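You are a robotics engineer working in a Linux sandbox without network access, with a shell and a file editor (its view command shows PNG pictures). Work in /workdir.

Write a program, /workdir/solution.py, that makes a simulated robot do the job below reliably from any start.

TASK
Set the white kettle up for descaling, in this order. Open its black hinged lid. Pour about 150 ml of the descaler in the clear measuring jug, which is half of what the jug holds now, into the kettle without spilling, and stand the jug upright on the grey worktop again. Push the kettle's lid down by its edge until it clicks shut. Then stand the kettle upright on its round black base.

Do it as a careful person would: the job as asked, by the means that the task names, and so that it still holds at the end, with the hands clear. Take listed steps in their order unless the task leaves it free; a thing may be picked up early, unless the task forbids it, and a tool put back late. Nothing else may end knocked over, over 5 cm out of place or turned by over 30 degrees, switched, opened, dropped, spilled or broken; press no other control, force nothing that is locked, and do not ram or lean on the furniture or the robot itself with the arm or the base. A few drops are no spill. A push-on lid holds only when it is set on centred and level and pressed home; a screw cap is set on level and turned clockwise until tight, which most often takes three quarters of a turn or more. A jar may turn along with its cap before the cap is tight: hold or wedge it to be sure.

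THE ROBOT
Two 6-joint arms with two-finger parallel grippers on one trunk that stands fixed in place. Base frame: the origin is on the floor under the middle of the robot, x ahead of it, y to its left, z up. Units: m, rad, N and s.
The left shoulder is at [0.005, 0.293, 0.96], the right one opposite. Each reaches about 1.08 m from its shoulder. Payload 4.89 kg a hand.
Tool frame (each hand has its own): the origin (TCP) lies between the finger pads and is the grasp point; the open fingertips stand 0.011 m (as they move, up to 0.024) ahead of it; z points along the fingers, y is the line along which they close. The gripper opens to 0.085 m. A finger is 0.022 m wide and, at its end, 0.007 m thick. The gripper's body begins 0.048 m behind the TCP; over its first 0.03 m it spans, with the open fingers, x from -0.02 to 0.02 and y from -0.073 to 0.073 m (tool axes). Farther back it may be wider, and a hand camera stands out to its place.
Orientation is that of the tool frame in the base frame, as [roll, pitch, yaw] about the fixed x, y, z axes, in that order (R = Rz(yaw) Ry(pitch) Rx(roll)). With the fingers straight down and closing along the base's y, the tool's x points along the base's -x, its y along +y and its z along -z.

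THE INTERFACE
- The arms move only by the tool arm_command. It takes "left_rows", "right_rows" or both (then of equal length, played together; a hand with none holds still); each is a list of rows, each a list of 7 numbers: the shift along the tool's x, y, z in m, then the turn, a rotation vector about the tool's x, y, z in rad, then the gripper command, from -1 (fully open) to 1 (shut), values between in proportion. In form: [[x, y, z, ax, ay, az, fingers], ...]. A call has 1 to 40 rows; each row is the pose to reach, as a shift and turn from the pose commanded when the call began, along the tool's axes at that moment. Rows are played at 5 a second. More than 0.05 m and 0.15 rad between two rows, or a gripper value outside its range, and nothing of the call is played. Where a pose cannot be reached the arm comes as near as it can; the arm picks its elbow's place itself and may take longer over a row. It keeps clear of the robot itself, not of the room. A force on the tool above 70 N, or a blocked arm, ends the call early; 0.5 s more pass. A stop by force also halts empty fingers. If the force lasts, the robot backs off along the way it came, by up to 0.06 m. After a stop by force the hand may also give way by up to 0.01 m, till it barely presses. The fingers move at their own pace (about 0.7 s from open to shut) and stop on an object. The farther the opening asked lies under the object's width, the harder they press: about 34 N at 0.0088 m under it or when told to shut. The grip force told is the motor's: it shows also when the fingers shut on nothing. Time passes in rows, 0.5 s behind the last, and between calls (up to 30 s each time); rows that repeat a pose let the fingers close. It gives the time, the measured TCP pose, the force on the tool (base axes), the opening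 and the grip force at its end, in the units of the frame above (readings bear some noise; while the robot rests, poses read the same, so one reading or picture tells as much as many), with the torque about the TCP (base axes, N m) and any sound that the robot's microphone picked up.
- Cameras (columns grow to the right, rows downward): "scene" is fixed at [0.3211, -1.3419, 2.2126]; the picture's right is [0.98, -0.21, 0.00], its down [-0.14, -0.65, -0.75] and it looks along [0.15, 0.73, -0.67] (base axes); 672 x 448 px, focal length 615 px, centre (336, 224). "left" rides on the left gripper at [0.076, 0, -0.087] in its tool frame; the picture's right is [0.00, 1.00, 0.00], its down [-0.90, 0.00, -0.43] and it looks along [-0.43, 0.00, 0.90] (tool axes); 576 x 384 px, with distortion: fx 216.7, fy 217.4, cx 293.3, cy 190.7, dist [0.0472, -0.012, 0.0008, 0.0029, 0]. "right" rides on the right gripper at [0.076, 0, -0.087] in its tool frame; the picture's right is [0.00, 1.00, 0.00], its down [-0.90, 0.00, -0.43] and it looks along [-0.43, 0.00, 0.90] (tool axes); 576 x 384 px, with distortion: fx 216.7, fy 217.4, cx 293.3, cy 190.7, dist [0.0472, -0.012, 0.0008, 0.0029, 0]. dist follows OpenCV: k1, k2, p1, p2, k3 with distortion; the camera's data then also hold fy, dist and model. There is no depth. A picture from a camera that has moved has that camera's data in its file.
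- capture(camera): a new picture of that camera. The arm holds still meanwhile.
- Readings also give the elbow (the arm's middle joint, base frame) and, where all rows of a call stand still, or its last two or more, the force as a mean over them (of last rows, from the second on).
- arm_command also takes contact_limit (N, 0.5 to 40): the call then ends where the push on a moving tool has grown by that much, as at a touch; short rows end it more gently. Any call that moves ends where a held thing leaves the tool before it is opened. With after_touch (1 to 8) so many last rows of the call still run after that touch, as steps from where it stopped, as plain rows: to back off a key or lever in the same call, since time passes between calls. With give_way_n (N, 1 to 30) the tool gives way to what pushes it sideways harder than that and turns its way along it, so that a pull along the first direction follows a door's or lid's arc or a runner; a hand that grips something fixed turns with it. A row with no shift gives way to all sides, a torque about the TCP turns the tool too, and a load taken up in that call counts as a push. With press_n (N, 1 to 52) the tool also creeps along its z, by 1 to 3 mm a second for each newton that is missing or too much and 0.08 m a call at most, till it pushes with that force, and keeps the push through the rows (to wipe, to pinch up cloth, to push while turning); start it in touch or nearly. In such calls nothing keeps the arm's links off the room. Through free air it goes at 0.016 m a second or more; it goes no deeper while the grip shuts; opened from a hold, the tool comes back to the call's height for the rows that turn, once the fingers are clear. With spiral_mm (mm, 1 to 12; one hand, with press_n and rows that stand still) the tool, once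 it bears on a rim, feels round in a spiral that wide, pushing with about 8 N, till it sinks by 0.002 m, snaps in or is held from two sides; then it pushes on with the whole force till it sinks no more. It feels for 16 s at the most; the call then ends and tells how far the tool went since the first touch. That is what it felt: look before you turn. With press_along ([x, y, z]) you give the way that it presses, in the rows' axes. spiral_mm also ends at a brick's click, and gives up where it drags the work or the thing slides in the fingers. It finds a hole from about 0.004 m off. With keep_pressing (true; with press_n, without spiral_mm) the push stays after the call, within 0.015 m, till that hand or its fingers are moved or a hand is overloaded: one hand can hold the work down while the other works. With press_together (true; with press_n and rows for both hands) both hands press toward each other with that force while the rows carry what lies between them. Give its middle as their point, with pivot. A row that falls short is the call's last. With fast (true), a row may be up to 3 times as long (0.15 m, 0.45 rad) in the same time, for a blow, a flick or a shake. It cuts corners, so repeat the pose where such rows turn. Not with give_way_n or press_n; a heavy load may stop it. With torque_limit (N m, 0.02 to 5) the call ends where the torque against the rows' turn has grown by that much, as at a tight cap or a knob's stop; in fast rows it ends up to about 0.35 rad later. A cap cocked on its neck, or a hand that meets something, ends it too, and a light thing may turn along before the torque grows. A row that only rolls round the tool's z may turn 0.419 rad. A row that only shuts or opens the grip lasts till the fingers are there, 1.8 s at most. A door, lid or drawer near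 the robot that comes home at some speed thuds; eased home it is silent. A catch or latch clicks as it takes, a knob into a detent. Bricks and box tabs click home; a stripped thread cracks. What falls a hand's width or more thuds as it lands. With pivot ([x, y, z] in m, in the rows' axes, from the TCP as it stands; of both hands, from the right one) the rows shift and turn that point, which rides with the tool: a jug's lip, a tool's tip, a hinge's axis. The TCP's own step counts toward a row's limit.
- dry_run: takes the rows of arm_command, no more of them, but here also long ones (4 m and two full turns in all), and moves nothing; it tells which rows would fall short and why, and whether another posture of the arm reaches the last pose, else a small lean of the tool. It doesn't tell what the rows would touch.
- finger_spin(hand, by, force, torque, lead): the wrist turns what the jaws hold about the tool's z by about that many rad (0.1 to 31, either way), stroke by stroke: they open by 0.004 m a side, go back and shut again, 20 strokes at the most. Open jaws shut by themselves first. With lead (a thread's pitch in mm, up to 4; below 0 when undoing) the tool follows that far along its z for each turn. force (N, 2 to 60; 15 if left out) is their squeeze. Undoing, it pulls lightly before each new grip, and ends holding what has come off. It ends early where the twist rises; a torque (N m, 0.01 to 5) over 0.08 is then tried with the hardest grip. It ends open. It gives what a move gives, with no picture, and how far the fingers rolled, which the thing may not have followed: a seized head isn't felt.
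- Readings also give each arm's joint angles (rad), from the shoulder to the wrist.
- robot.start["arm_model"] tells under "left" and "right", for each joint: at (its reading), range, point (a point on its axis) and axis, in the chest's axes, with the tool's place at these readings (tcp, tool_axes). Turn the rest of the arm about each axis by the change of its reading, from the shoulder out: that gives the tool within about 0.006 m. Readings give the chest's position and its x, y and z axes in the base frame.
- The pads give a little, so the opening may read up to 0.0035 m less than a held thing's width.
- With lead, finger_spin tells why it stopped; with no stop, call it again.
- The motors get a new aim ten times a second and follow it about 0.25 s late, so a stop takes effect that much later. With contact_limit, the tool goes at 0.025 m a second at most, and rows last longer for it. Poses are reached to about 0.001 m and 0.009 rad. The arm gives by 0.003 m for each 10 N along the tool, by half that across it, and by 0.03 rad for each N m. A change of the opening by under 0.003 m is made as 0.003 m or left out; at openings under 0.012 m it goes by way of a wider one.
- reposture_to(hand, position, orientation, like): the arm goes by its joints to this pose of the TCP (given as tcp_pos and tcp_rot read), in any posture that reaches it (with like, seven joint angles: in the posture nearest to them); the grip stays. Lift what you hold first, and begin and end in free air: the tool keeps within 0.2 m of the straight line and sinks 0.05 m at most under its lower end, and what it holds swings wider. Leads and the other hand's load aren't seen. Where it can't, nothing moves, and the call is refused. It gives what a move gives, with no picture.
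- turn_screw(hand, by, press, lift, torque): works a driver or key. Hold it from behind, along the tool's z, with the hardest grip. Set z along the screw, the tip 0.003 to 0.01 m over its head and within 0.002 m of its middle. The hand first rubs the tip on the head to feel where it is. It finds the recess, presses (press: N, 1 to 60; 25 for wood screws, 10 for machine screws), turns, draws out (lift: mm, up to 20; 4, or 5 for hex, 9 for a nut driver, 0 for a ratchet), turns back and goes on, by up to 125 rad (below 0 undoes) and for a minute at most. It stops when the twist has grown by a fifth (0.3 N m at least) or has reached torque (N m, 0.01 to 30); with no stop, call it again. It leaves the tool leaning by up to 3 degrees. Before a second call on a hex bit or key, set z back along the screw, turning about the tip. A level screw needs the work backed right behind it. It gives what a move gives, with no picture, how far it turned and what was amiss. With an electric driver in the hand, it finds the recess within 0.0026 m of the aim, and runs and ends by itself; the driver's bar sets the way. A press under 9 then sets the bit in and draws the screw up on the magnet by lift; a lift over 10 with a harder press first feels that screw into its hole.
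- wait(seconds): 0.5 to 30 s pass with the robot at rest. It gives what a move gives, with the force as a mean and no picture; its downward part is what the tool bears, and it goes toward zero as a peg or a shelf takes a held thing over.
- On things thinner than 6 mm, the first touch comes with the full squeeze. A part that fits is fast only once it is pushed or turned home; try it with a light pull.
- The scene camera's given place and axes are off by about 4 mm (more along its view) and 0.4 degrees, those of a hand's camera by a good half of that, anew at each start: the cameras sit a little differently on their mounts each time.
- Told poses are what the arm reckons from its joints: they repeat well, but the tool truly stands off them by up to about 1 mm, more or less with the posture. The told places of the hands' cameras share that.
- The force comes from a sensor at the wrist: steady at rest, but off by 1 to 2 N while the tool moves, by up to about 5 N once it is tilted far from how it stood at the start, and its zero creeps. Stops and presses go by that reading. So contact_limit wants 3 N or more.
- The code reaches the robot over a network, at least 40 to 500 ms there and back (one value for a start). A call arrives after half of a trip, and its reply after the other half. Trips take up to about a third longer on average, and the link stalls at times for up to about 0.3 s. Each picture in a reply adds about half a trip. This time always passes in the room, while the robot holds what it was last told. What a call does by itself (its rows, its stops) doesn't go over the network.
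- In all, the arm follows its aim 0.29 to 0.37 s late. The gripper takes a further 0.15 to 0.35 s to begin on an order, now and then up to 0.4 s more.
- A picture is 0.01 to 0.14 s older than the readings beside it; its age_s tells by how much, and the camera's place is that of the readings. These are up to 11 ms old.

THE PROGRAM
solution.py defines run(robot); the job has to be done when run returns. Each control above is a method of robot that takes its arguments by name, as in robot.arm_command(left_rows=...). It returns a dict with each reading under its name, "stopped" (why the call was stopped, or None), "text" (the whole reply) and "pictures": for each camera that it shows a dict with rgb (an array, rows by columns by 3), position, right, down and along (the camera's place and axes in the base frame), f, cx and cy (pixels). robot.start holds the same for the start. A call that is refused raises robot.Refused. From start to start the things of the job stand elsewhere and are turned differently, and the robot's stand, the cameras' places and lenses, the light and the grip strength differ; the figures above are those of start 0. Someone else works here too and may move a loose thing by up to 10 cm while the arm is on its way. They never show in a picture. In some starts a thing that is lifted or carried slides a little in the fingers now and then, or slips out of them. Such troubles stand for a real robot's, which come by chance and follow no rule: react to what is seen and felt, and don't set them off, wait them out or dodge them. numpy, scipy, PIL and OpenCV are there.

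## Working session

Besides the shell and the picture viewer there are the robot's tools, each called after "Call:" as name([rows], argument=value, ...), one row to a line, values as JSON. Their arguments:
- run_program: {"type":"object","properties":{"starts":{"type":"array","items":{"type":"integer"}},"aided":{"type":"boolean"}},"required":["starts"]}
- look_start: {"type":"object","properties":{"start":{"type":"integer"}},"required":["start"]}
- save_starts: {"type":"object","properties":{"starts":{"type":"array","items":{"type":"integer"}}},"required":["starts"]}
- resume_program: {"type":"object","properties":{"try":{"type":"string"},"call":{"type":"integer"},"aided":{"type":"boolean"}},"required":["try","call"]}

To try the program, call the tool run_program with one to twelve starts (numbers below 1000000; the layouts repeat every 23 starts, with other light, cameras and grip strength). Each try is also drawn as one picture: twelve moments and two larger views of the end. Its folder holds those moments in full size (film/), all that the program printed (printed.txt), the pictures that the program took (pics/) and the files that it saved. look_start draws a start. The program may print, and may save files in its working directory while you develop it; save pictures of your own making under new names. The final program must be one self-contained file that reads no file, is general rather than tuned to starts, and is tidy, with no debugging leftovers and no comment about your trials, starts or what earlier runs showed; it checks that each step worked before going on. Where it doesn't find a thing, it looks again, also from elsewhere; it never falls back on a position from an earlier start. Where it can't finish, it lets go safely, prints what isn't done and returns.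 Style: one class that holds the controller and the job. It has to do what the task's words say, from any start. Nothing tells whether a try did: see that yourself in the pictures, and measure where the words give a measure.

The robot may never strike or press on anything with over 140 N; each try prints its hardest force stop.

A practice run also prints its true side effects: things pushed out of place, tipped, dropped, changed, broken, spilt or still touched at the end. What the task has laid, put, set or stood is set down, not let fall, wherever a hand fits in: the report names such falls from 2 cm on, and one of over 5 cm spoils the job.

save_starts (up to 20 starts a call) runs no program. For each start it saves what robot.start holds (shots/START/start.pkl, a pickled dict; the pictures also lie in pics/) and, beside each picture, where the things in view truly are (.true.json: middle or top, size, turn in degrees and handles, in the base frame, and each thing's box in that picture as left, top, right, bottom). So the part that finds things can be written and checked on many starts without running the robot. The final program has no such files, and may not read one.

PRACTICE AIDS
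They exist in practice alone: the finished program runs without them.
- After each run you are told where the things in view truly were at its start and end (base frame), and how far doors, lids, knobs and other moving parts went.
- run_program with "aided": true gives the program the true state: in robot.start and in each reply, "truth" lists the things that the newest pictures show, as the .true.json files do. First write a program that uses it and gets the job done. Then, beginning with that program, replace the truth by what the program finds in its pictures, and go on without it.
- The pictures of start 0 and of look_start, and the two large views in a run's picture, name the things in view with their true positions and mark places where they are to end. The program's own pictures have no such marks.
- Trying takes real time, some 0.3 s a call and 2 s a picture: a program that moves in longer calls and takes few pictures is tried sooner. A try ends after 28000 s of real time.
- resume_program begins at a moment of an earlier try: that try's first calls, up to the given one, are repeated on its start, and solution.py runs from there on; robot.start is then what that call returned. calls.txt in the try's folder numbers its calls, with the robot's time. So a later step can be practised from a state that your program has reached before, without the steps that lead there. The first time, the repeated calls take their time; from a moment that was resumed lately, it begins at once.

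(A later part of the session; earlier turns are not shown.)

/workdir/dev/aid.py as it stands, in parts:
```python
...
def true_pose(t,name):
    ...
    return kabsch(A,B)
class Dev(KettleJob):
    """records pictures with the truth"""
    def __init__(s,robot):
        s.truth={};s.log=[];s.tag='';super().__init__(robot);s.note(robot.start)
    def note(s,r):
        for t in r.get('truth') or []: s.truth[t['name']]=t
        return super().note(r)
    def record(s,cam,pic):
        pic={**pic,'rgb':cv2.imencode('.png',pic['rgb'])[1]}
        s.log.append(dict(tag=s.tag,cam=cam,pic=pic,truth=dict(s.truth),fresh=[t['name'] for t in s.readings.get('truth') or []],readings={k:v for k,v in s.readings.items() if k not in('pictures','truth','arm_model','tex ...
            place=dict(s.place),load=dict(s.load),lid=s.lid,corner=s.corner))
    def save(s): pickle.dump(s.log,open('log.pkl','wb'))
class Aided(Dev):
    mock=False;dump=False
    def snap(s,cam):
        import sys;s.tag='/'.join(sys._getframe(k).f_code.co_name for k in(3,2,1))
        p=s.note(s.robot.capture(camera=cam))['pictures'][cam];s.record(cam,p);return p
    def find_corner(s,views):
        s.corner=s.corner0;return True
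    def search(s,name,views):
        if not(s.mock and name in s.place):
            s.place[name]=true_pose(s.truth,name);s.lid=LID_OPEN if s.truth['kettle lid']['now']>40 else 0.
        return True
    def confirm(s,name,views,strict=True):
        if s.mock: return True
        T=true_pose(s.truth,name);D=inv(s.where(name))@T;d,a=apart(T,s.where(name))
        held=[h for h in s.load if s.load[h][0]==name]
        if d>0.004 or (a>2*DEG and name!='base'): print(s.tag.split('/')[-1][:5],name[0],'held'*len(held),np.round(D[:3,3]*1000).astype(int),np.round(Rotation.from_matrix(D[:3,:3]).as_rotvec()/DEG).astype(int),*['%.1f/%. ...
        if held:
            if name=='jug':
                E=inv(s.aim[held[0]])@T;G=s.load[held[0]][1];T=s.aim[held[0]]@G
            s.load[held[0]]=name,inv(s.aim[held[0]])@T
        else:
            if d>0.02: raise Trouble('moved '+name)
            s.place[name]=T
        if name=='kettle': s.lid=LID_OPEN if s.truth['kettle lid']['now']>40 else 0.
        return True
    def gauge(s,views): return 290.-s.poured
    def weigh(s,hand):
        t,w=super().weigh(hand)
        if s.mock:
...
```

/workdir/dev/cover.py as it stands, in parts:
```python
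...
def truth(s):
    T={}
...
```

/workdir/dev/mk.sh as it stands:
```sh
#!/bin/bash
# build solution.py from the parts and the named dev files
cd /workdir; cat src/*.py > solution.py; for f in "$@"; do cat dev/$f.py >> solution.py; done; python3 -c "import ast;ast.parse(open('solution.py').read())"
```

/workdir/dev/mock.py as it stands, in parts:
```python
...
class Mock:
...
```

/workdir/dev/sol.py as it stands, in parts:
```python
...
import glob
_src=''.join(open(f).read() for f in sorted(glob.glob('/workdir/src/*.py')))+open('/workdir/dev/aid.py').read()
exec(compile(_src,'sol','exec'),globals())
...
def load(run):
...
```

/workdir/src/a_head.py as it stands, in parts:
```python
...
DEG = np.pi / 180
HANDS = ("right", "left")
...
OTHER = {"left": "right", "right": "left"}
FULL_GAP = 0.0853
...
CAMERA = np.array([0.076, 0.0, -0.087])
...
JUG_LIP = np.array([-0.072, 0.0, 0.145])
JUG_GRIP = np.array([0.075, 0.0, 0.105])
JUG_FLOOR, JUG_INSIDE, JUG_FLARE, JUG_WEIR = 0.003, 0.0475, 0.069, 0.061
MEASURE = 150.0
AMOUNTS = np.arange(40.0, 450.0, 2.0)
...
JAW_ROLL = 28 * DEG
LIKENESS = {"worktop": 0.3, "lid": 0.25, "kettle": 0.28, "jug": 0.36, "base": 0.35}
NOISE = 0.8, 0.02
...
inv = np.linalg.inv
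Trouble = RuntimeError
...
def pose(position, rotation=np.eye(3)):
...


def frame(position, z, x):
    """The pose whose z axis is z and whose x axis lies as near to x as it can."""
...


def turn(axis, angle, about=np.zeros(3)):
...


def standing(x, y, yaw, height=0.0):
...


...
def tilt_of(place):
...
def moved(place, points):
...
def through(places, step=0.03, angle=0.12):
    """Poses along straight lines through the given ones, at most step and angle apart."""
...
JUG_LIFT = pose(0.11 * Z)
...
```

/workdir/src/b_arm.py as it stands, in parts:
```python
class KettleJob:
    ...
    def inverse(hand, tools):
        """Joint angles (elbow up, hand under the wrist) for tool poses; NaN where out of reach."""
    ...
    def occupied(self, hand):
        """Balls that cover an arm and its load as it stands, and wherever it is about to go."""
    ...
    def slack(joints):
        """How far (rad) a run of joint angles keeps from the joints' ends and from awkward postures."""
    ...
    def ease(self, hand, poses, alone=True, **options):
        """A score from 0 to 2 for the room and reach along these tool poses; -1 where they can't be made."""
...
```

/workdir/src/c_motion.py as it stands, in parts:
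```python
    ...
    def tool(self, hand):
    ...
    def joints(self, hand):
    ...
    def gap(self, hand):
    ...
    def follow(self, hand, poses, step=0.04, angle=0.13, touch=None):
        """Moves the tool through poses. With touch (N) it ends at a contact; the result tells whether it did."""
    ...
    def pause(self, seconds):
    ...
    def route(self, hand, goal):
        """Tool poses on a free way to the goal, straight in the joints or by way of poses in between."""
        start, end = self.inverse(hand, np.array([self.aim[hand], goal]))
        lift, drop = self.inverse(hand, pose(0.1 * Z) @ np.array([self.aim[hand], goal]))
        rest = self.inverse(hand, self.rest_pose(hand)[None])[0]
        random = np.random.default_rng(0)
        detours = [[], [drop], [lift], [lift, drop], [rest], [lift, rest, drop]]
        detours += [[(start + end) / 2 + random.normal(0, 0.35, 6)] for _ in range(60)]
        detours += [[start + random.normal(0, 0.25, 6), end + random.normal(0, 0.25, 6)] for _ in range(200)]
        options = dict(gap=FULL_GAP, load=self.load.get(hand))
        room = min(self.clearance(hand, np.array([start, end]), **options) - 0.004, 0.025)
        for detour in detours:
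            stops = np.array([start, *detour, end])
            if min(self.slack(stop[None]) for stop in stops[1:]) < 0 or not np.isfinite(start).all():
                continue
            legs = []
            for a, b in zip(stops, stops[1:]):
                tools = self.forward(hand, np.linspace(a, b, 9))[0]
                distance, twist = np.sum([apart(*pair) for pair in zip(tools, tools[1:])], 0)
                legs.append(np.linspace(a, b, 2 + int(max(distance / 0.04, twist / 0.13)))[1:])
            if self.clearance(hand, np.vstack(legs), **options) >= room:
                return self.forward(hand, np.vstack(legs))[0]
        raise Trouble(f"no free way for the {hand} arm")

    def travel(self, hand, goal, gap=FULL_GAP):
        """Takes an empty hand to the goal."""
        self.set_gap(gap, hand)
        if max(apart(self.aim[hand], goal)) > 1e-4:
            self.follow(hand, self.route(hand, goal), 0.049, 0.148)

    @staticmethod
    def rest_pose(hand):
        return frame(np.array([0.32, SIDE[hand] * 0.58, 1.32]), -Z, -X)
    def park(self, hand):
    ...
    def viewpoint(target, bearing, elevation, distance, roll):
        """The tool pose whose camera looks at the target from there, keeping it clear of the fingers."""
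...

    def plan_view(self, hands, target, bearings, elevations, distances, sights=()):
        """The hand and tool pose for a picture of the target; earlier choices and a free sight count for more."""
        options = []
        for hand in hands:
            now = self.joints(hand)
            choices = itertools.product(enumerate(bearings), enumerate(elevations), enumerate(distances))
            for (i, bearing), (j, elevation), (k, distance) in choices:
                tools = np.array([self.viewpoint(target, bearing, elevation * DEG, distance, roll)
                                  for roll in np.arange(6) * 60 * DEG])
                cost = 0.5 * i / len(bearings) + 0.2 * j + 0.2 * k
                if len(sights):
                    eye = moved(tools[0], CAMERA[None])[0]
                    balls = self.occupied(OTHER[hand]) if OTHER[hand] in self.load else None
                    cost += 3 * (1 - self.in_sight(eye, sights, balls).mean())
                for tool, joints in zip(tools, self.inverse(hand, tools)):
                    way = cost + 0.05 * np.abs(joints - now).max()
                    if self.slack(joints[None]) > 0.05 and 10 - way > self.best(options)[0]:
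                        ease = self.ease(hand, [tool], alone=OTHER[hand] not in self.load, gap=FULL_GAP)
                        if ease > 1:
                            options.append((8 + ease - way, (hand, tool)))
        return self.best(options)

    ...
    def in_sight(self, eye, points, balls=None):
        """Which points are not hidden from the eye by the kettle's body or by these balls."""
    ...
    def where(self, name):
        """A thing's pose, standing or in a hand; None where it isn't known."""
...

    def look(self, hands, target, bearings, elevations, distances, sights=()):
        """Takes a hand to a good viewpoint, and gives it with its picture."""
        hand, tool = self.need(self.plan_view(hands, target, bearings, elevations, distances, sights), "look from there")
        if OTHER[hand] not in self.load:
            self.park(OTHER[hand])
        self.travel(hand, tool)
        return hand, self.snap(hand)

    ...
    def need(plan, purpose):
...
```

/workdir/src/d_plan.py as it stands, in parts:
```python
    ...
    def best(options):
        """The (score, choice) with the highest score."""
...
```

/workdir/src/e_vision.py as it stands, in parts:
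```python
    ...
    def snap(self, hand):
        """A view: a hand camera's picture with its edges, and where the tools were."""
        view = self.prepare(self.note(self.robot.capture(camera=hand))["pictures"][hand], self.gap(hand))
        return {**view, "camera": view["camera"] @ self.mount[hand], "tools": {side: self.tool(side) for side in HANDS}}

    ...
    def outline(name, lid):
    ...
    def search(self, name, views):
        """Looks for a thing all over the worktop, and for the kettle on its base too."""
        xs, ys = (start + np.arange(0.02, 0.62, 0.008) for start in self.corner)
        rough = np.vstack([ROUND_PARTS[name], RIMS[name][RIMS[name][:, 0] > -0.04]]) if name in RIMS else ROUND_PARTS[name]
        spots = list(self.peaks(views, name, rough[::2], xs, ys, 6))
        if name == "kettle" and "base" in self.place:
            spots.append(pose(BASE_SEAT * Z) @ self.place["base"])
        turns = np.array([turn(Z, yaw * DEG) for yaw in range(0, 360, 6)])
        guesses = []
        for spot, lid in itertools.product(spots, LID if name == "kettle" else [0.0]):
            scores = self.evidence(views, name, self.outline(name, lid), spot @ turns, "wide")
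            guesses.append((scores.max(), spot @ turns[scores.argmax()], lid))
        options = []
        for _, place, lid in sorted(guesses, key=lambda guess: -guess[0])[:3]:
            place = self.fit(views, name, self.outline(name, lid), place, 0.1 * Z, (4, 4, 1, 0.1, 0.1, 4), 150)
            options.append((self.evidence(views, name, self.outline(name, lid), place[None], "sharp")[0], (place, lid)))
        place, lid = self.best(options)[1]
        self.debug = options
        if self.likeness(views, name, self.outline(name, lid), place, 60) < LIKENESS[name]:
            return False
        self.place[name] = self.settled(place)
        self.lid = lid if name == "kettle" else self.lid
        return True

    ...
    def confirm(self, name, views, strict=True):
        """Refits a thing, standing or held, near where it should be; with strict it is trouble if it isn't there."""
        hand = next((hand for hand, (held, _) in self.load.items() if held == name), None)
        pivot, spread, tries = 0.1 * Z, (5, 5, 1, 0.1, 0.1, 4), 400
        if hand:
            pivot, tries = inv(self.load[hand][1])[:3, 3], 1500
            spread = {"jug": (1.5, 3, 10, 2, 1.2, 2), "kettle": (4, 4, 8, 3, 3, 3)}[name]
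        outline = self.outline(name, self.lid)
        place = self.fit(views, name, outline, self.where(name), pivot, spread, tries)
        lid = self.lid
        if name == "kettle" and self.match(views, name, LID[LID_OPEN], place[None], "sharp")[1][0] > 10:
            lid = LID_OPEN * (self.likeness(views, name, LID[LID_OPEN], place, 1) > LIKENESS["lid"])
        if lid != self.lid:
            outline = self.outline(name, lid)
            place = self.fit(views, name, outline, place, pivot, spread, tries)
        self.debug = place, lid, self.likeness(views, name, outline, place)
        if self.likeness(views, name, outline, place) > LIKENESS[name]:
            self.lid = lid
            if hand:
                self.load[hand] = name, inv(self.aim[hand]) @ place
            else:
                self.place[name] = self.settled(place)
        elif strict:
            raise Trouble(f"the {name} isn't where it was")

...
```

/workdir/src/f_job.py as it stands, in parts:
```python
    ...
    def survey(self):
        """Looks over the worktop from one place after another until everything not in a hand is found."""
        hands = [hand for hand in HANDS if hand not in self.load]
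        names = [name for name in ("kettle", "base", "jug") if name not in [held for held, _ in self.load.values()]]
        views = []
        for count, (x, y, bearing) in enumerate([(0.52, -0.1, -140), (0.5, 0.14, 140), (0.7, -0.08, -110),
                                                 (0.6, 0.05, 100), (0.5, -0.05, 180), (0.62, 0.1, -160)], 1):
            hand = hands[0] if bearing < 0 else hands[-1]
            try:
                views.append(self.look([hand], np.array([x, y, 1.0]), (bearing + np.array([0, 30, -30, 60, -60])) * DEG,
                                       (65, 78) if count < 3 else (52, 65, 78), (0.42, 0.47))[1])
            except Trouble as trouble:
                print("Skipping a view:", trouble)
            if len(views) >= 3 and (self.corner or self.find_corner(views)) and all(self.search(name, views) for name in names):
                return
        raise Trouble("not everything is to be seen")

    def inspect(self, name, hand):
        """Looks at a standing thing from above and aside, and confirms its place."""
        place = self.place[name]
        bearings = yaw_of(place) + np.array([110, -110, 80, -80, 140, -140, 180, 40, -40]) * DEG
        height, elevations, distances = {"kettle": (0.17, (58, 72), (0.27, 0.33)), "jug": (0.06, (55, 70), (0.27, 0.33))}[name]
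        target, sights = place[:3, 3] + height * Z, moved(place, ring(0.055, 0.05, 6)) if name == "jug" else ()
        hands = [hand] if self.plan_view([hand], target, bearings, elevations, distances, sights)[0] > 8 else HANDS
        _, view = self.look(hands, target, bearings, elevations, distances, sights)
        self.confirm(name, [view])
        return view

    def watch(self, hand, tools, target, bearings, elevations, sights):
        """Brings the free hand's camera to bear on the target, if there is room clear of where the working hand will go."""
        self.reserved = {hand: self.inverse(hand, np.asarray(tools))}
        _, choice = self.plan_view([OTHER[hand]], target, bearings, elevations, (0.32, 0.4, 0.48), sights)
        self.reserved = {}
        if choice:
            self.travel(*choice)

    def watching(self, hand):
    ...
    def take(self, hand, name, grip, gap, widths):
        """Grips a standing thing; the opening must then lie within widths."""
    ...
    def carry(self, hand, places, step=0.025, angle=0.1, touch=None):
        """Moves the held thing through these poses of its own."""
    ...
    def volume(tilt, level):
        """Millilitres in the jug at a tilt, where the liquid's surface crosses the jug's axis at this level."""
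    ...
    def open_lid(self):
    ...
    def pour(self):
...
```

```bash
cd /workdir && python3 - <<'E'
import re
p='src/a_head.py';s=open(p).read();s=s.replace('0.0475, 0.069, 0.061','0.0475, 0.069, 0.065').replace('"base": 0.35}','"base": 0.45}');open(p,'w').write(s)
p='src/e_vision.py';s=open(p).read()
s=s.replace("        self.debug = options\n","").replace("        self.debug = place, lid, self.likeness(views, name, outline, place)\n","")
s=s.replace('''        """A view: a hand camera's picture with its edges, and where the tools were."""''','''        """A view: a hand camera's picture with its edges."""''').replace(''', "tools": {side: self.tool(side) for side in HANDS}}''','}')
open(p,'w').write(s)
s=open('dev/aid.py').read()
s=s[:s.index('class Dev')]+'''class Dev(KettleJob):
    """the real program, recording pictures and, where given, the truth"""
    def __init__(s,robot):
        s.truth={};s.log=[];s.ev=[];s.tag='';super().__init__(robot);s.note(robot.start)
    def note(s,r):
        for t in r.get('truth') or []: s.truth[t['name']]=t
        return super().note(r)
    def say(s,*a): s.ev.append('%5.0f '%s.readings['time']+' '.join(map(str,a)))
    def record(s,cam,pic):
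        pic={**pic,'rgb':cv2.imencode('.png',pic['rgb'])[1]}
        s.log.append(dict(tag=s.tag,cam=cam,pic=pic,truth=dict(s.truth),fresh=[t['name'] for t in s.readings.get('truth') or []],readings={k:v for k,v in s.readings.items() if k not in('pictures','truth','arm_model','text')},
            place=dict(s.place),load=dict(s.load),lid=s.lid,corner=s.corner,aim=dict(s.aim)))
    def snap(s,cam):
        import sys;s.tag='/'.join(sys._getframe(k).f_code.co_name for k in(3,2,1))
        v=super().snap(cam);s.record(cam,s.readings['pictures'][cam]);v['n']=len(s.log)-1;return v
    def likeness(s,views,name,outline,place,least=20):
        q=super().likeness(views,name,outline,place,least)
        if least==1: s.ql=q
        else: s.last=place,q
        return q
    def tell(s,what,name,views,before):
        F,q=s.last;f=lambda D:'%s%s'%(np.round(D[:3,3]*1000).astype(int),np.round(Rotation.from_matrix(D[:3,:3]).as_rotvec()/DEG,1))
        held=[h for h in s.load if s.load[h][0]==name];out=[what,s.tag,[v['n'] for v in views],name+'*'*len(held),'q%.2f'%q,'sh%.0f'%s.match(views,name,s.outline(name,s.lid),F[None],'sharp')[1][0]]
        if name=='kettle': out+=['lid%d/%.2f'%(s.lid>0,s.ql)]
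        if before is not None: out+=['moved',f(inv(before)@F)]
        with contextlib.suppress(KeyError): out+=['err',f(inv(true_pose(s.truth,name))@F)]
        s.say(*out,*['gap%.1f/%.0f'%(s.gap(h)*1000,s.readings[h+'_gripper_force']) for h in held])
    def search(s,name,views):
        s.ql=-1;ok=super().search(name,views);s.tell('search' if ok else 'MISS',name,views,None);return ok
    def confirm(s,name,views,*a,**k):
        before=s.where(name);s.ql=-1
        try: return super().confirm(name,views,*a,**k)
        finally: s.tell('conf',name,views,before)
    def level_evidence(s,view,jug):
        e=super().level_evidence(view,jug);k=e.argmax();s.say('level tilt %.1f'%(tilt_of(jug)/DEG),AMOUNTS[k],'%.1f/%.1f'%(e[k],e[np.abs(AMOUNTS-AMOUNTS[k])>12].max()));return e
    def gauge(s,hand,side,expected,doubt):
        r=super().gauge(hand,side,expected,doubt);s.say('GAUGE expected %.0f read %.0f'%(expected,r));return r
    def tip(s,hand,side,tilt):
        if tilt>50*DEG: s.say('tip %.1f'%(tilt/DEG))
        super().tip(hand,side,tilt)
    def save(s):
        pickle.dump(s.log,open('log.pkl','wb'));open('events.txt','w').write('\\n'.join(s.ev)+'\\n')
class Mocked(KettleJob):
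    def __init__(s,robot):
        s.truth={t['name']:t for t in robot.start['truth']};super().__init__(robot);s.inside=300
    def find_mount(s,*a): pass
    def snap(s,cam): return None
    def match(s,*a): return [0],[0]
    def find_corner(s,views):
        w=s.truth['sink unit worktop']['top'];s.corner=(w[0]-0.311,w[1]-0.29);return True
    def search(s,name,views):
        if name not in s.place: s.place[name]=true_pose(s.truth,name)
        return True
    def confirm(s,*a,**k): pass
    def level_evidence(s,view,jug): return -np.abs(AMOUNTS-s.inside)
    def tip(s,hand,side,tilt):
        super().tip(hand,side,tilt)
        if tilt>50*DEG: s.inside=min(s.inside,s.volume(tilt,JUG_LIP[2]-JUG_WEIR*np.tan(tilt)))
    def watch(s,hand,*a):
        super().watch(hand,*a);print('W' if s.watching(OTHER[hand]) else 'blind',end=' ')
    def make_easy(s,*steps):
        a=s.place['kettle'];super().make_easy(*steps)
        if a is not s.place['kettle']: print('slide%d'%len(steps),end=' ')
def dump_jug(s):
    """practice only: empties the jug on the worktop, so that the report tells what was left in it"""
    jug=s.place['jug'];R=[]
    def arc(x,y,a): return [standing(x,y,a)@pose([0,0,0.25])@turn(Y,-t)@pose(-JUG_LIP) for t in np.linspace(0,95*DEG,14)]
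    for hand,f in itertools.product(HANDS,(1,-1)):
        grip=frame(JUG_GRIP,-Z-0.06*X,f*Y);e=s.ease(hand,through([jug@grip,JUG_LIFT@jug@grip]),gap=0.07,near='jug')
        if e>=0: R+=[(min(e,s.ease(hand,through(np.array([JUG_LIFT@jug]+arc(*p,a))@grip),gap=0.05,load=('jug',inv(grip)))),(hand,grip,arc(*p,a))) for a in np.arange(0,360,20)*DEG for p in[(0.5,0),(0.5,-0.1),(0.55,0.05)]]
    hand,grip,P=s.need(s.best(R),'dump')
    s.take(hand,'jug',grip,0.07,(0.04,0.058));s.load[hand]='jug',inv(grip);s.carry(hand,[JUG_LIFT@jug]);s.carry(hand,P);s.pause(10)
def run(robot):
    if type(robot).__name__=='Mock': return Mocked(robot).run()
    s=Dev(robot)
    for c,p in robot.start['pictures'].items(): s.tag='start';s.record(c,p)
    try:
        s.run()
        if DUMP: dump_jug(s)
    finally: s.save()
DUMP=False
'''
open('dev/aid.py','w').write(s)
open('dev/dump.py','w').write('DUMP=True\n')
E
dev/mk.sh aid && cd /tmp && (python3 /workdir/dev/mock.py $(seq 0 11) > /tmp/m1.txt 2>&1 & python3 /workdir/dev/mock.py $(seq 12 22) > /tmp/m2.txt 2>&1; wait); cat /tmp/m1.txt /tmp/m2.txt | tr '\n' ' ' | sed 's/cpu [0-9.]* /&\n/g'
```

```text
0: slide4 W Poured 150 ml of 300 ml. W Done.   sim 204 calls 80 cpu 1.8 
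1: W Poured 150 ml of 300 ml. W Done.   sim 192 calls 71 cpu 2.0 
2: slide4 blind Poured 150 ml of 300 ml. W Done.   sim 203 calls 77 cpu 2.1 
3: slide4 Trouble at 73 s: no free way for the left arm. Trouble at 115 s: no free way for the left arm. Trouble at 156 s: no free way for the left arm. Trouble at 198 s: no free way for the left arm. Trouble at 240 s: no free way for the left arm. Not done: pouring the descaler, shutting the lid, standing the kettle on its base.   sim 259 calls 98 cpu 9.0 
4: slide4 W Poured 150 ml of 300 ml. W Done.   sim 204 calls 80 cpu 2.8 
5: W Poured 150 ml of 300 ml. W Done.   sim 192 calls 71 cpu 2.3 
6: slide4 W Poured 150 ml of 300 ml. W Done.   sim 208 calls 78 cpu 2.2 
7: slide4 W Poured 150 ml of 300 ml. W Done.   sim 216 calls 80 cpu 11.0 
8: W Poured 150 ml of 300 ml. W Done.   sim 196 calls 72 cpu 2.3 
9: W Poured 150 ml of 300 ml. W Done.   sim 194 calls 72 cpu 1.6 
10: slide4 blind Poured 150 ml of 300 ml. W Done.   sim 209 calls 79 cpu 2.1 
11: slide4 W Poured 150 ml of 300 ml. W Done.   sim 207 calls 80 cpu 1.7 
12: slide4 W Poured 150 ml of 300 ml. W Done.   sim 230 calls 82 cpu 2.6 
13: slide4 W Poured 150 ml of 300 ml. W Done.   sim 216 calls 80 cpu 2.2 
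14: W Poured 150 ml of 300 ml. W Done.   sim 197 calls 72 cpu 1.4 
15: slide4 W Poured 150 ml of 300 ml. W Done.   sim 196 calls 78 cpu 2.3 
16: slide4 W Poured 150 ml of 300 ml. W Done.   sim 226 calls 80 cpu 1.8 
17: W Poured 150 ml of 300 ml. W Done.   sim 204 calls 70 cpu 1.8 
18: slide4 W Poured 150 ml of 300 ml. W Done.   sim 202 calls 78 cpu 1.7 
19: W Poured 150 ml of 300 ml. W Done.   sim 190 calls 71 cpu 2.0 
20: Trouble at 58 s: no free way for the left arm. Trouble at 102 s: no free way for the left arm. Trouble at 146 s: no free way for the left arm. Trouble at 190 s: no free way for the left arm. Trouble at 234 s: no free way for the left arm. Not done: pouring the descaler, shutting the lid, standing the kettle on its base.   sim 253 calls 90 cpu 7.9 
21: W Poured 150 ml of 300 ml. W Done.   sim 176 calls 70 cpu 1.7 
22: slide4 W Poured 150 ml of 300 ml. W Done.   sim 219 calls 80 cpu 11.1 
```

```bash
cd /tmp && cat > /tmp/d1.py <<'E'
import sys;sys.argv=['x'];exec(open('/workdir/dev/mock.py').read().split("if __name__")[0])
import traceback
np.set_printoptions(precision=3,suppress=True)
for st in(3,20):
    m=Mock(st);s=Mocked(m)
    s.survey();s.open_lid()
    try: s.pour()
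    except Exception as e:
        tb=e.__traceback__
        while tb.tb_next: tb=tb.tb_next
        L=tb.tb_frame.f_locals;print([f.name for f in traceback.extract_tb(e.__traceback__)],L['room'],L['start'],L['end'],L['goal'][:3],s.load.keys(),{k:v[:2,3] for k,v in s.place.items()},s.joints('right'))
E
python3 /tmp/d1.py
```

```text
slide4 ['<module>', 'pour', 'watch', 'watch', 'travel', 'route'] 0.025 [-1.006 -0.382  1.394  1.013  1.571 -1.006] [1.21  0.278 2.005 3.336 2.586 2.61 ] [[ 0.033 -0.289  0.957  0.33 ]
 [-0.844 -0.521 -0.128 -0.091]
 [ 0.536 -0.803 -0.261  1.136]] dict_keys(['right']) {'kettle': array([ 0.545, -0.124]), 'base': array([ 0.896, -0.208]), 'jug': array([0.517, 0.147])} [ 0.603  0.404  1.418  1.856  1.521 -2.538]
['<module>', 'pour', 'watch', 'watch', 'travel', 'route'] 0.025 [-1.006 -0.382  1.394  1.013  1.571 -1.006] [1.241 0.178 2.116 3.23  2.686 2.743] [[ 0.106 -0.242  0.964  0.305]
 [-0.838 -0.545 -0.044 -0.039]
 [ 0.536 -0.803 -0.261  1.136]] dict_keys(['right']) {'kettle': array([ 0.523, -0.053]), 'base': array([ 0.809, -0.048]), 'jug': array([0.497, 0.217])} [ 0.715  0.488  1.297  1.829  1.53  -2.321]
```

```bash
cd /workdir && python3 - <<'E'
p='src/c_motion.py';s=open(p).read()
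a=s.index('    def plan_view');b=s.index('    @staticmethod\n    def behind_kettle')
s=s[:a]+'''    def viewpoints(self, hands, target, bearings, elevations, distances, sights=()):
        """Hands and tool poses for a picture of the target, the best first; earlier choices and a free sight count for more."""
        options = []
        for hand in hands:
            busy = OTHER[hand] in self.load
            balls = self.occupied(OTHER[hand]) if busy else None
            choices = itertools.product(enumerate(bearings), enumerate(elevations), enumerate(distances))
            for (i, bearing), (j, elevation), (k, distance) in choices:
                tools = np.array([self.viewpoint(target, bearing, elevation * DEG, distance, roll)
                                  for roll in np.arange(6) * 60 * DEG])
                cost = 0.5 * i / len(bearings) + 0.2 * j + 0.2 * k + 0.5 * hands.index(hand)
                if len(sights):
                    cost += 3 * (1 - self.in_sight(moved(tools[0], CAMERA[None])[0], sights, balls).mean())
                for tool, joints in zip(tools, self.inverse(hand, tools)):
                    ease = self.ease(hand, [tool], alone=not busy, gap=FULL_GAP) if self.slack(joints[None]) > 0.05 else 0
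                    if ease > 1:
                        options.append((cost - ease + 0.05 * np.abs(joints - self.joints(hand)).max(), hand, tool))
        return [option[1:] for option in sorted(options, key=lambda option: option[0])]

    def go_to_view(self, choices):
        """Takes a hand to the first of the viewpoints to which there is a way, and gives that hand."""
        for hand, tool in choices[:20]:
            if OTHER[hand] not in self.load:
                self.park(OTHER[hand])
            if self.route(hand, tool) is not None:
                self.travel(hand, tool)
                return hand
        return None

'''+s[b:]
a=s.index('    def look(');b=s.index('    @staticmethod\n    def need')
s=s[:a]+'''    def look(self, *wishes):
        """A view from the best of the viewpoints."""
        hand = self.go_to_view(self.viewpoints(*wishes))
        if hand is None:
            raise Trouble("no way to a viewpoint")
        return self.snap(hand)

'''+s[b:]
s=s.replace('''        raise Trouble(f"no free way for the {hand} arm")

''','''        return None

''').replace('''            self.follow(hand, self.route(hand, goal), 0.049, 0.148)''','''            poses = self.route(hand, goal)
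            if poses is None:
                raise Trouble(f"no free way for the {hand} arm")
            self.follow(hand, poses, 0.049, 0.148)''').replace('''"""Tool poses on a free way to the goal, straight in the joints or by way of poses in between."""''','''"""Tool poses on a free way to the goal, straight in the joints or by way of poses in between, or None."""''')
open(p,'w').write(s)
p='src/f_job.py';s=open(p).read()
s=s.replace("(0.42, 0.47))[1])","(0.42, 0.47)))")
s=s.replace('''        hands = [hand] if self.plan_view([hand], target, bearings, elevations, distances, sights)[0] > 8 else HANDS
        _, view = self.look(hands, target, bearings, elevations, distances, sights)
        self.confirm(name, [view])
        return view
''','''        self.confirm(name, [self.look([hand, OTHER[hand]], target, bearings, elevations, distances, sights)])
''')
s=s.replace('''        _, choice = self.plan_view([OTHER[hand]], target, bearings, elevations, (0.32, 0.4, 0.48), sights)
        self.reserved = {}
        if choice:
            self.travel(*choice)
''','''        choices = self.viewpoints([OTHER[hand]], target, bearings, elevations, (0.32, 0.4, 0.48, 0.56), sights)
        self.reserved = {}
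        self.go_to_view(choices)
''')
open(p,'w').write(s)
E
cat > dev/mockall.sh <<'E'
#!/bin/bash
cd /tmp && (python3 /workdir/dev/mock.py $(seq ${1:-0} $((${1:-0}+11))) > /tmp/m1.txt 2>&1 & python3 /workdir/dev/mock.py $(seq $((${1:-0}+12)) ${2:-22}) > /tmp/m2.txt 2>&1; wait); cat /tmp/m1.txt /tmp/m2.txt | tr '\n' ' ' | sed 's/cpu [0-9.]* /&\n/g; s/Poured 150 ml of 300 ml./P/g'
E
chmod +x dev/mockall.sh; dev/mk.sh aid && dev/mockall.sh
```

```text
0: slide4 W P W Done.   sim 204 calls 80 cpu 3.7 
1: W P W Done.   sim 192 calls 71 cpu 3.0 
2: slide4 W P W Done.   sim 212 calls 79 cpu 3.1 
3: slide4 W P W Done.   sim 214 calls 78 cpu 3.5 
4: slide4 W P W Done.   sim 204 calls 80 cpu 4.1 
5: W P W Done.   sim 192 calls 71 cpu 3.7 
6: slide4 W P W Done.   sim 208 calls 78 cpu 3.1 
7: slide4 W P W Done.   sim 216 calls 80 cpu 10.9 
8: W P W Done.   sim 196 calls 72 cpu 3.5 
9: W P W Done.   sim 194 calls 72 cpu 2.8 
10: slide4 W P W Done.   sim 215 calls 81 cpu 3.1 
11: slide4 W P W Done.   sim 207 calls 80 cpu 3.1 
12: slide4 W P W Done.   sim 230 calls 82 cpu 4.3 
13: slide4 W P W Done.   sim 216 calls 80 cpu 3.6 
14: W P W Done.   sim 197 calls 72 cpu 2.7 
15: slide4 W P W Done.   sim 196 calls 78 cpu 3.4 
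16: slide4 W P W Done.   sim 226 calls 80 cpu 3.0 
17: W P W Done.   sim 202 calls 70 cpu 2.8 
18: slide4 W P W Done.   sim 202 calls 78 cpu 2.8 
19: W P W Done.   sim 190 calls 71 cpu 3.4 
20: W P W Done.   sim 197 calls 70 cpu 3.0 
21: W P W Done.   sim 176 calls 70 cpu 2.5 
22: slide4 W P W Done.   sim 219 calls 80 cpu 10.7 
```

```bash
cd /workdir && dev/mk.sh aid dump
```

```text
(no output)
```

Call:
run_program(starts=[1,2,5], aided=true)

```text
start 1: the program ran to its end; ended at 278 s after 115 calls; force stops 0; side effects: measuring jug tipped; spilled 137 ml or g; measuring jug is still touched; something was spilt; picture: runs/020_start1/film.png
truly, at the start (base frame, m): kettle lid middle [0.431, -0.151, 1.109], turned to -0.0 degrees (shut 0.0, open 82.0); measuring jug middle [0.41, 0.133, 0.982], turned -71.0 degrees; kettle middle [0.457, -0.162, 1.008], turned -22.0 degrees; sink unit worktop top [0.649, -0.075, 0.91], turned -90.0 degrees; kettle base top [0.734, -0.204, 0.927], turned -100.0 degrees; kettle switch middle [0.444, -0.26, 0.932], turned to -0.0 degrees (shut 0.0, open 14.0)
truly, at the end (base frame, m): kettle lid middle [0.732, -0.203, 1.125], turned to -0.0 degrees (shut 0.0, open 82.0); measuring jug middle [0.557, 0.0, 1.251], turned 161.0 degrees; kettle middle [0.759, -0.196, 1.024], turned 16.0 degrees; sink unit worktop top [0.649, -0.075, 0.91], turned -90.0 degrees; crumpled cloth middle [0.723, 0.121, 0.942], turned -150.0 degrees
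truly, parts that move: kettle lid turns from 0 (shut) to 82 (open) degrees: -0 at the start, -0 to 82 on the way, -0 at the end; kettle switch turns from 0 (shut) to 14 (open) degrees: -0 at the start, -0 to -0 on the way, 0 at the end; top sink unit drawer slides from 0 (shut) to 475 (open) mm: 0 at the start, 0 to 0 on the way, 0 at the end; top left spares cabinet drawer slides from 0 (shut) to 117 (open) mm: 0 at the start, 0 to 0 on the way, 0 at the end; top middle spares cabinet drawer slides from 0 (shut) to 117 (open) mm: 0 at the start, 0 to 0 on the way, 0 at the end; middle left spares cabinet drawer slides from 0 (shut) to 117 (open) mm: 0 at the start, 0 to 0 on the way, 0 at the end
Poured 164 ml of 306 ml.
Done.

start 2: the program ran to its end; ended at 444 s after 179 calls; force stops 0; side effects: measuring jug tipped; spilled 149 ml or g; measuring jug is still touched; something was spilt; picture: runs/020_start2/film.png
truly, at the start (base frame, m): kettle lid middle [0.414, -0.156, 1.109], turned to -0.0 degrees (shut 0.0, open 82.0); measuring jug middle [0.524, 0.18, 0.982], turned -113.0 degrees; kettle middle [0.412, -0.128, 1.008], turned 95.0 degrees; sink unit worktop top [0.649, -0.025, 0.91], turned -90.0 degrees; kettle base top [0.798, -0.191, 0.927], turned -100.0 degrees; kettle switch middle [0.506, -0.096, 0.932], turned to -0.0 degrees (shut 0.0, open 14.0)
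truly, at the end (base frame, m): kettle lid middle [0.75, -0.168, 1.182], turned to 82.0 degrees (shut 0.0, open 82.0); measuring jug middle [0.558, 0.02, 1.249], turned -178.0 degrees; kettle middle [0.77, -0.177, 1.024], turned 155.0 degrees; sink unit worktop top [0.649, -0.025, 0.91], turned -90.0 degrees
truly, parts that move: kettle lid turns from 0 (shut) to 82 (open) degrees: -0 at the start, -0 to 82 on the way, 82 at the end; kettle switch turns from 0 (shut) to 14 (open) degrees: -0 at the start, -0 to -0 on the way, 0 at the end; tap spout turns from 0 (shut) to 60 (open) degrees: 0 at the start, 0 to 0 on the way, 0 at the end; top sink unit drawer slides from 0 (shut) to 475 (open) mm: 0 at the start, 0 to 0 on the way, 0 at the end; top left spares cabinet drawer slides from 0 (shut) to 117 (open) mm: 0 at the start, 0 to 0 on the way, 0 at the end; top middle spares cabinet drawer slides from 0 (shut) to 117 (open) mm: 0 at the start, 0 to 0 on the way, 0 at the end; middle left spares cabinet drawer slides from 0 (shut) to 117 (open) mm: 0 at the start, 0 to 0 on the way, 0 at the end; middle middle spares cabinet drawer slides from 0 (shut) to 117 (open) mm: 0 at the start, 0 to 0 on the way, 0 at the end
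Poured 170 ml of 312 ml.
Trouble at 219 s: the kettle isn't where it was.
Trouble at 295 s: the kettle doesn't sit on its base with the lid shut.
Trouble at 326 s: no way to shut the lid.
Trouble at 349 s: no way to shut the lid.
Trouble at 372 s: no way to shut the lid.
Trouble at 395 s: no way to shut the lid.
Not done: standing the kettle on its base.

start 5: the program ran to its end; ended at 537 s after 211 calls; force stops 0; side effects: measuring jug tipped; spilled 150 ml or g; measuring jug is still touched; something was spilt; picture: runs/020_start5/film.png
truly, at the start (base frame, m): kettle lid middle [0.508, -0.227, 1.109], turned to -0.0 degrees (shut 0.0, open 82.0); measuring jug middle [0.479, 0.065, 0.982], turned 110.0 degrees; kettle middle [0.48, -0.231, 1.008], turned -171.0 degrees; sink unit worktop top [0.649, -0.075, 0.91], turned -90.0 degrees; kettle base top [0.829, -0.128, 0.927], turned -62.0 degrees
truly, at the end (base frame, m): kettle lid middle [0.509, -0.209, 1.109], turned to -0.0 degrees (shut 0.0, open 82.0); measuring jug middle [0.563, 0.0, 1.245], turned -50.0 degrees; kettle middle [0.481, -0.213, 1.008], turned -170.0 degrees; sink unit worktop top [0.649, -0.075, 0.91], turned -90.0 degrees; kettle base top [0.829, -0.128, 0.927], turned -62.0 degrees; kettle switch middle [0.441, -0.123, 0.932], turned to 0.0 degrees (shut 0.0, open 14.0); crumpled cloth middle [0.723, 0.121, 0.942], turned -150.0 degrees; kettle base cord middle [0.834, -0.045, 0.978]
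truly, parts that move: kettle lid turns from 0 (shut) to 82 (open) degrees: -0 at the start, -0 to 82 on the way, -0 at the end; kettle switch turns from 0 (shut) to 14 (open) degrees: -0 at the start, -0 to -0 on the way, 0 at the end; top sink unit drawer slides from 0 (shut) to 475 (open) mm: 0 at the start, 0 to 0 on the way, 0 at the end; top left spares cabinet drawer slides from 0 (shut) to 117 (open) mm: 0 at the start, 0 to 0 on the way, 0 at the end
Poured 150 ml of 308 ml.
Trouble at 216 s: the base isn't where it was.
Trouble at 299 s: the base isn't where it was.
Trouble at 385 s: the base isn't where it was.
Trouble at 472 s: the base isn't where it was.
Trouble at 490 s: the hand caught on something as it drew back.
Not done: standing the kettle on its base.
```

```bash
cd /workdir && sed -i 's/\[ */[/g; s/  */ /g' runs/020_*/events.txt; cat runs/020_start1/events.txt | cut -c1-190
```

```text
 20 search survey/look/snap [3, 4, 5] kettle q0.43 sh279 lid0/-1.00 err [-2 -1 2][-0. -0.1 1.1]
 20 search survey/look/snap [3, 4, 5] base q0.70 sh125 err [0 0 1][0. -0. 10.9]
 20 search survey/look/snap [3, 4, 5] jug q0.49 sh264 err [0 0 2][0. -0. -1.4]
 27 conf take/reach_for/snap [6] kettle q0.43 sh134 lid0/0.02 moved [1 0 1][-0. -0.1 -1.2] err [-2 0 1][-0. -0.1 -0.1]
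 54 conf inspect/look/snap [7] kettle q0.38 sh138 lid1/0.47 moved [-2 1 -1][0. -0.2 0.7] err [-1 0 -1][0. -0.2 0.6]
 57 conf inspect/look/snap [8] jug q0.56 sh94 moved [0 1 0][0.1 0. 2.3] err [-1 1 0][0.1 0. 0.9]
 60 conf take/reach_for/snap [9] jug q0.59 sh77 moved [0 -1 0][0.1 -0.1 -1.1] err [0 0 0][0.1 -0.1 -0.1]
 67 conf pour/check_hold/snap [10] jug* q0.55 sh54 moved [-3 1 -2][0.4 1.6 -0.1] err [0 1 -4][0.3 -0.8 0.6] gap51.5/21
 74 conf insist/pour/snap [11] kettle q0.39 sh156 lid1/0.32 moved [2 0 -2][-0. 0. -0.7] err [0 1 -2][-0. 0. -0.1]
 76 conf pour/check_hold/snap [12] jug* q0.54 sh51 moved [1 0 2][0.2 -0. 1. ] err [0 0 -2][0.2 -0.3 1.7] gap51.2/22
 76 conf insist/pour/snap [13] kettle q0.39 sh156 lid1/0.33 moved [0 -1 -2][0. 0. 0.3] err [0 0 -2][0. 0. 0.2]
 82 conf pour/check_hold/snap [14] jug* q0.65 sh51 moved [-2 -2 -1][-0.3 0.3 -0.7] err [1 -1 -3][-0.3 -0.8 0.6] gap51.2/21
 82 conf insist/pour/snap [15] kettle q0.37 sh156 lid1/0.32 moved [0 1 -2][-0. 0. -0.5] err [0 1 -2][-0. 0. -0.4]
 87 conf pour/check_hold/snap [16] jug* q0.52 sh51 moved [0 -1 1][0. 0.3 -0.2] err [-1 0 -1][0. -0. 0.3] gap51.2/21
 91 conf gauge/check_hold/snap [17] jug* q0.67 sh52 moved [-1 1 1][-0. 0.5 0.4] err [-1 0 -1][-0.7 0.1 -0.3] gap51.2/21
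 91 level tilt 41.5 306.0 10.9/1.6
 94 conf gauge/check_hold/snap [18] jug* q0.68 sh51 moved [1 0 0][-0.4 -0.7 0.3] err [0 0 -1][-0.3 -0.1 0.4] gap51.2/20
 94 level tilt 34.7 306.0 13.4/1.8
 94 GAUGE expected 300 read 306
 94 conf pour/meter/snap [19] kettle q0.39 sh156 lid1/0.35 moved [0 4 0][0. -0.1 -1.4] err [1 5 0][0. -0.1 -1.8]
 94 tip 66.7
 108 conf gauge/check_hold/snap [20] jug* q0.66 sh51 moved [-3 0 2][0.4 1.8 0.5] err [-1 2 -1][0.8 0.3 1.1] gap50.5/19
 108 level tilt 40.2 204.0 10.5/-0.4
 112 conf gauge/check_hold/snap [21] jug* q0.67 sh52 moved [0 1 -1][0. -0.3 -0.3] err [-1 2 -1][0.8 -0.2 0.9] gap50.5/20
 112 level tilt 34.3 206.0 9.8/1.1
 112 GAUGE expected 169 read 204
 112 conf pour/meter/snap [22] kettle q0.39 sh156 lid1/0.35 moved [0 0 0][0. -0. -0.1] err [1 5 0][0. -0. -1.9]
 112 tip 69.8
 126 conf gauge/check_hold/snap [23] jug* q0.64 sh51 moved [-1 0 3][0. 1.3 0.3] err [-1 2 1][0.9 0.7 1.3] gap49.9/19
 126 level tilt 40.7 140.0 8.4/-0.5
 129 conf gauge/check_hold/snap [24] jug* q0.69 sh51 moved [1 0 -2][-0. -0.8 -0.7] err [1 2 -2][1.2 -0.9 1. ] gap49.9/19
 129 level tilt 34.8 146.0 7.7/0.1
 129 GAUGE expected 155 read 142
 136 conf pour/put_jug_back/snap [25] jug* q0.66 sh50 moved [-1 2 0][0.5 0.2 -0.8] err [1 1 -2][0.5 -0.8 0.1] gap49.9/19
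 141 conf pour/put_jug_back/snap [26] jug* q0.53 sh54 moved [2 1 -1][0.8 -0. 1.5] err [0 1 -3][0.9 0.3 1.7] gap49.9/19
 159 conf inspect/look/snap [27] jug q0.55 sh95 moved [0 1 0][0. 0. 0.4] err [0 1 0][0. 0. 1.3]
 166 conf shut_lid/reach_for/snap [28] kettle q0.36 sh105 lid1/0.65 moved [2 0 -1][0. 0. 2.7] err [2 5 -1][0. 0. 0.7]
 180 conf inspect/look/snap [29] kettle q0.51 sh144 lid0/0.07 moved [-4 -4 1][0.1 -0.1 0.1] err [-2 1 1][0.1 -0.1 0.8]
 192 conf take/reach_for/snap [30] kettle q0.57 sh67 lid0/-1.00 moved [2 3 1][-0. -0. -0.6] err [-1 3 1][-0. -0. 0.2]
 205 conf seat_kettle/follow_kettle/snap [31, 32] kettle* q0.46 sh118 lid0/0.15 moved [8 -3 -8][1.8 -3.1 2.4] err [1 -3 1][0.6 -0.2 2.2] gap43.1/22
 205 conf seat_kettle/follow_kettle/snap [31, 32] base q0.70 sh50 moved [-1 0 0][-0. 0. 2.8] err [-1 0 0][-0. 0. 13.7]
 209 conf seat_kettle/follow_kettle/snap [33, 34] kettle* q0.42 sh171 lid0/0.02 moved [2 9 -3][-0.6 -1.6 -3.3] err [1 0 -1][-1.2 -1.2 0.4] gap44.3/22
 209 conf seat_kettle/follow_kettle/snap [33, 34] base q0.67 sh64 moved [1 0 0][-0. -0. -0.4] err [0 0 0][0. -0. 13.3]
 221 conf seat_kettle/follow_kettle/snap [35, 36] kettle* q0.40 sh158 lid0/0.03 moved [2 -1 -1][1.1 0.5 0.2] err [0 0 1][-0.1 0.1 0.6] gap45.0/22
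 221 conf seat_kettle/follow_kettle/snap [35, 36] base q0.66 sh28 moved [0 0 0][-0. -0. 3.9] err [0 0 0][0. -0. 17.2]
 232 conf seat_kettle/follow_kettle/snap [37, 38] kettle q0.43 sh198 lid0/0.03 moved [-2 1 0][-0. 0. -1.7] err [0 1 1][-0.1 -0.1 0.3]
 232 conf seat_kettle/follow_kettle/snap [37, 38] base q0.62 sh30 moved [0 1 0][-0. -0. 0.6] err [-1 0 0][0. -0. 17.8]
 250 conf take/reach_for/snap [39] jug q0.62 sh77 moved [0 -1 0][-0. 0. -1.4] err [0 -1 0][-0. 0. -0.1]
```

```bash
cd /workdir && grep -v '^ *[0-9]* conf.*jug\*' runs/020_start2/events.txt | cut -c1-190 | head -48
```

```text
 20 search survey/look/snap [3, 4, 5] kettle q0.43 sh294 lid0/-1.00 err [-1 -1 -1][-0. 0. 0.1]
 20 search survey/look/snap [3, 4, 5] base q0.68 sh116 err [1 -1 -2][0. 0. -72.9]
 20 search survey/look/snap [3, 4, 5] jug q0.52 sh299 err [-2 1 -1][-0. -0. -1.]
 32 conf take/reach_for/snap [6] kettle q0.42 sh73 lid0/-1.00 moved [-1 -1 -1][0. 0. 0.8] err [-2 -2 -1][0. 0. 0.9]
 51 conf inspect/look/snap [7] kettle q0.50 sh146 lid0/0.09 moved [0 2 1][-0. -0. -0.2] err [-1 1 1][-0. -0. 0.7]
 54 conf take/reach_for/snap [8] kettle q0.28 sh113 lid0/0.04 moved [1 -1 -1][0. -0. -0.7] err [-1 0 -1][0. -0. 0.]
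 78 conf inspect/look/snap [9] kettle q0.45 sh137 lid1/0.39 moved [-1 1 -1][0.1 -0.1 0.3] err [-1 1 -1][0.1 -0.1 0.3]
 84 conf inspect/look/snap [10] jug q0.54 sh95 moved [1 -2 0][-0.1 0.1 0.7] err [-1 0 0][-0.1 0.1 -0.2]
 92 conf take/reach_for/snap [11] jug q0.60 sh77 moved [-1 1 0][0.1 0. -0.3] err [-1 1 0][0.1 0. -0.5]
 106 conf insist/pour/snap [13] kettle q0.35 sh152 lid0/0.18 moved [2 0 3][-0.1 -0. -1.3] err [0 1 3][-0.1 -0. -1. ]
 108 conf insist/pour/snap [15] kettle q0.37 sh152 lid0/0.22 moved [-2 2 1][-0. -0. 0.1] err [-1 3 1][-0. -0. -0.9]
 116 conf insist/pour/snap [17] kettle q0.41 sh154 lid1/0.34 moved [1 -2 3][-0.1 -0. 0.4] err [0 0 3][-0.1 -0. -0.6]
 126 level tilt 41.0 312.0 5.1/3.7
 129 level tilt 34.3 292.0 5.2/5.0
 132 level tilt 38.1 310.0 5.5/4.1
 135 level tilt 25.8 302.0 7.4/7.1
 135 GAUGE expected 300 read 312
 135 conf pour/meter/snap [23] kettle q0.38 sh154 lid1/0.33 moved [0 2 1][-0. -0. -0.3] err [0 3 1][-0. -0. -0.9]
 135 tip 66.5
 150 level tilt 42.2 178.0 4.8/3.2
 153 level tilt 34.1 160.0 5.9/5.5
 156 level tilt 37.8 180.0 4.7/4.0
 159 level tilt 26.1 192.0 6.6/4.8
 159 GAUGE expected 173 read 178
 159 conf pour/meter/snap [28] kettle q0.38 sh154 lid1/0.34 moved [0 0 1][-0. -0. -0.] err [0 3 1][-0. -0. -0.9]
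 159 tip 67.6
 174 level tilt 41.9 162.0 5.6/2.4
 177 level tilt 34.1 142.0 5.9/4.6
 180 level tilt 37.8 140.0 5.1/4.4
 184 level tilt 26.2 174.0 5.7/4.2
 184 GAUGE expected 159 read 142
 216 conf inspect/look/snap [35] jug q0.47 sh95 moved [-1 0 1][0. 0. -0.] err [-1 1 1][0. 0. 0.5]
 219 conf shut_lid/reach_for/snap [36] kettle q0.26 sh105 lid1/0.28 moved [-3 -8 -1][0. 0. 3.2] err [-4 -6 -1][0. 0. 2.3]
 236 search survey/look/snap [37, 38, 39] kettle q0.31 sh324 lid0/-1.00 err [-3 -1 -2][0.1 0. 1.9]
 236 search survey/look/snap [37, 38, 39] base q0.68 sh132 err [2 -2 0][1.000e-01 -0.000e+00 -1.271e+02]
 236 search survey/look/snap [37, 38, 39] jug q0.52 sh264 err [-3 1 0][0.1 -0. 1.6]
 251 conf take/reach_for/snap [40] kettle q0.39 sh99 lid1/0.46 moved [5 1 1][0. -0.1 -2.2] err [2 0 1][0. -0.1 -0.3]
 267 conf seat_kettle/follow_kettle/snap [41, 42] kettle* q0.39 sh117 lid1/0.57 moved [-6 1 8][0. 4. 0.8] err [-22 -3 26][2.6 11.1 2.7] gap37.2/38
 267 conf seat_kettle/follow_kettle/snap [41, 42] base q0.72 sh41 moved [-2 -3 0][-0. 0. -1.7] err [1 1 0][0. 0. -128.8]
 272 conf seat_kettle/follow_kettle/snap [43, 44] kettle* q0.36 sh165 lid1/0.44 moved [9 3 -17][-4.4 -3. -5.9] err [1 -5 1][0.1 -0.2 2.5] gap39.3/38
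 272 conf seat_kettle/follow_kettle/snap [43, 44] base q0.66 sh41 moved [1 0 0][-0. 0. -1.8] err [0 0 0][0. 0. -130.6]
 282 conf seat_kettle/follow_kettle/snap [45, 46] kettle* q0.35 sh213 lid1/0.36 moved [-3 -2 0][-0.6 0.2 0.9] err [-1 4 1][1.8 -0.2 -0. ] gap38.7/38
 282 conf seat_kettle/follow_kettle/snap [45, 46] base q0.54 sh31 moved [-1 0 0][-0. 0. -0.5] err [1 0 0][-0. 0. -131.1]
 295 conf seat_kettle/follow_kettle/snap [47, 48] kettle q0.42 sh268 lid1/0.33 moved [5 -3 1][0.1 0.1 0.3] err [1 -2 2][-0. 0.2 -0. ]
 295 conf seat_kettle/follow_kettle/snap [47, 48] base q0.64 sh40 moved [0 -2 -1][-0. -0. 1.7] err [0 2 -1][-0. 0. -129.5]
 326 search survey/look/snap [49, 50, 51] kettle q0.42 sh420 lid1/-1.00 err [-1 1 -1][0. 0.2 -0.5]
 326 search survey/look/snap [49, 50, 51] base q0.59 sh77 err [0 -2 -2][-0. -0. 92.1]
 326 search survey/look/snap [49, 50, 51] jug q0.50 sh193 err [-1 0 -1][0. -0.1 1.1]
```

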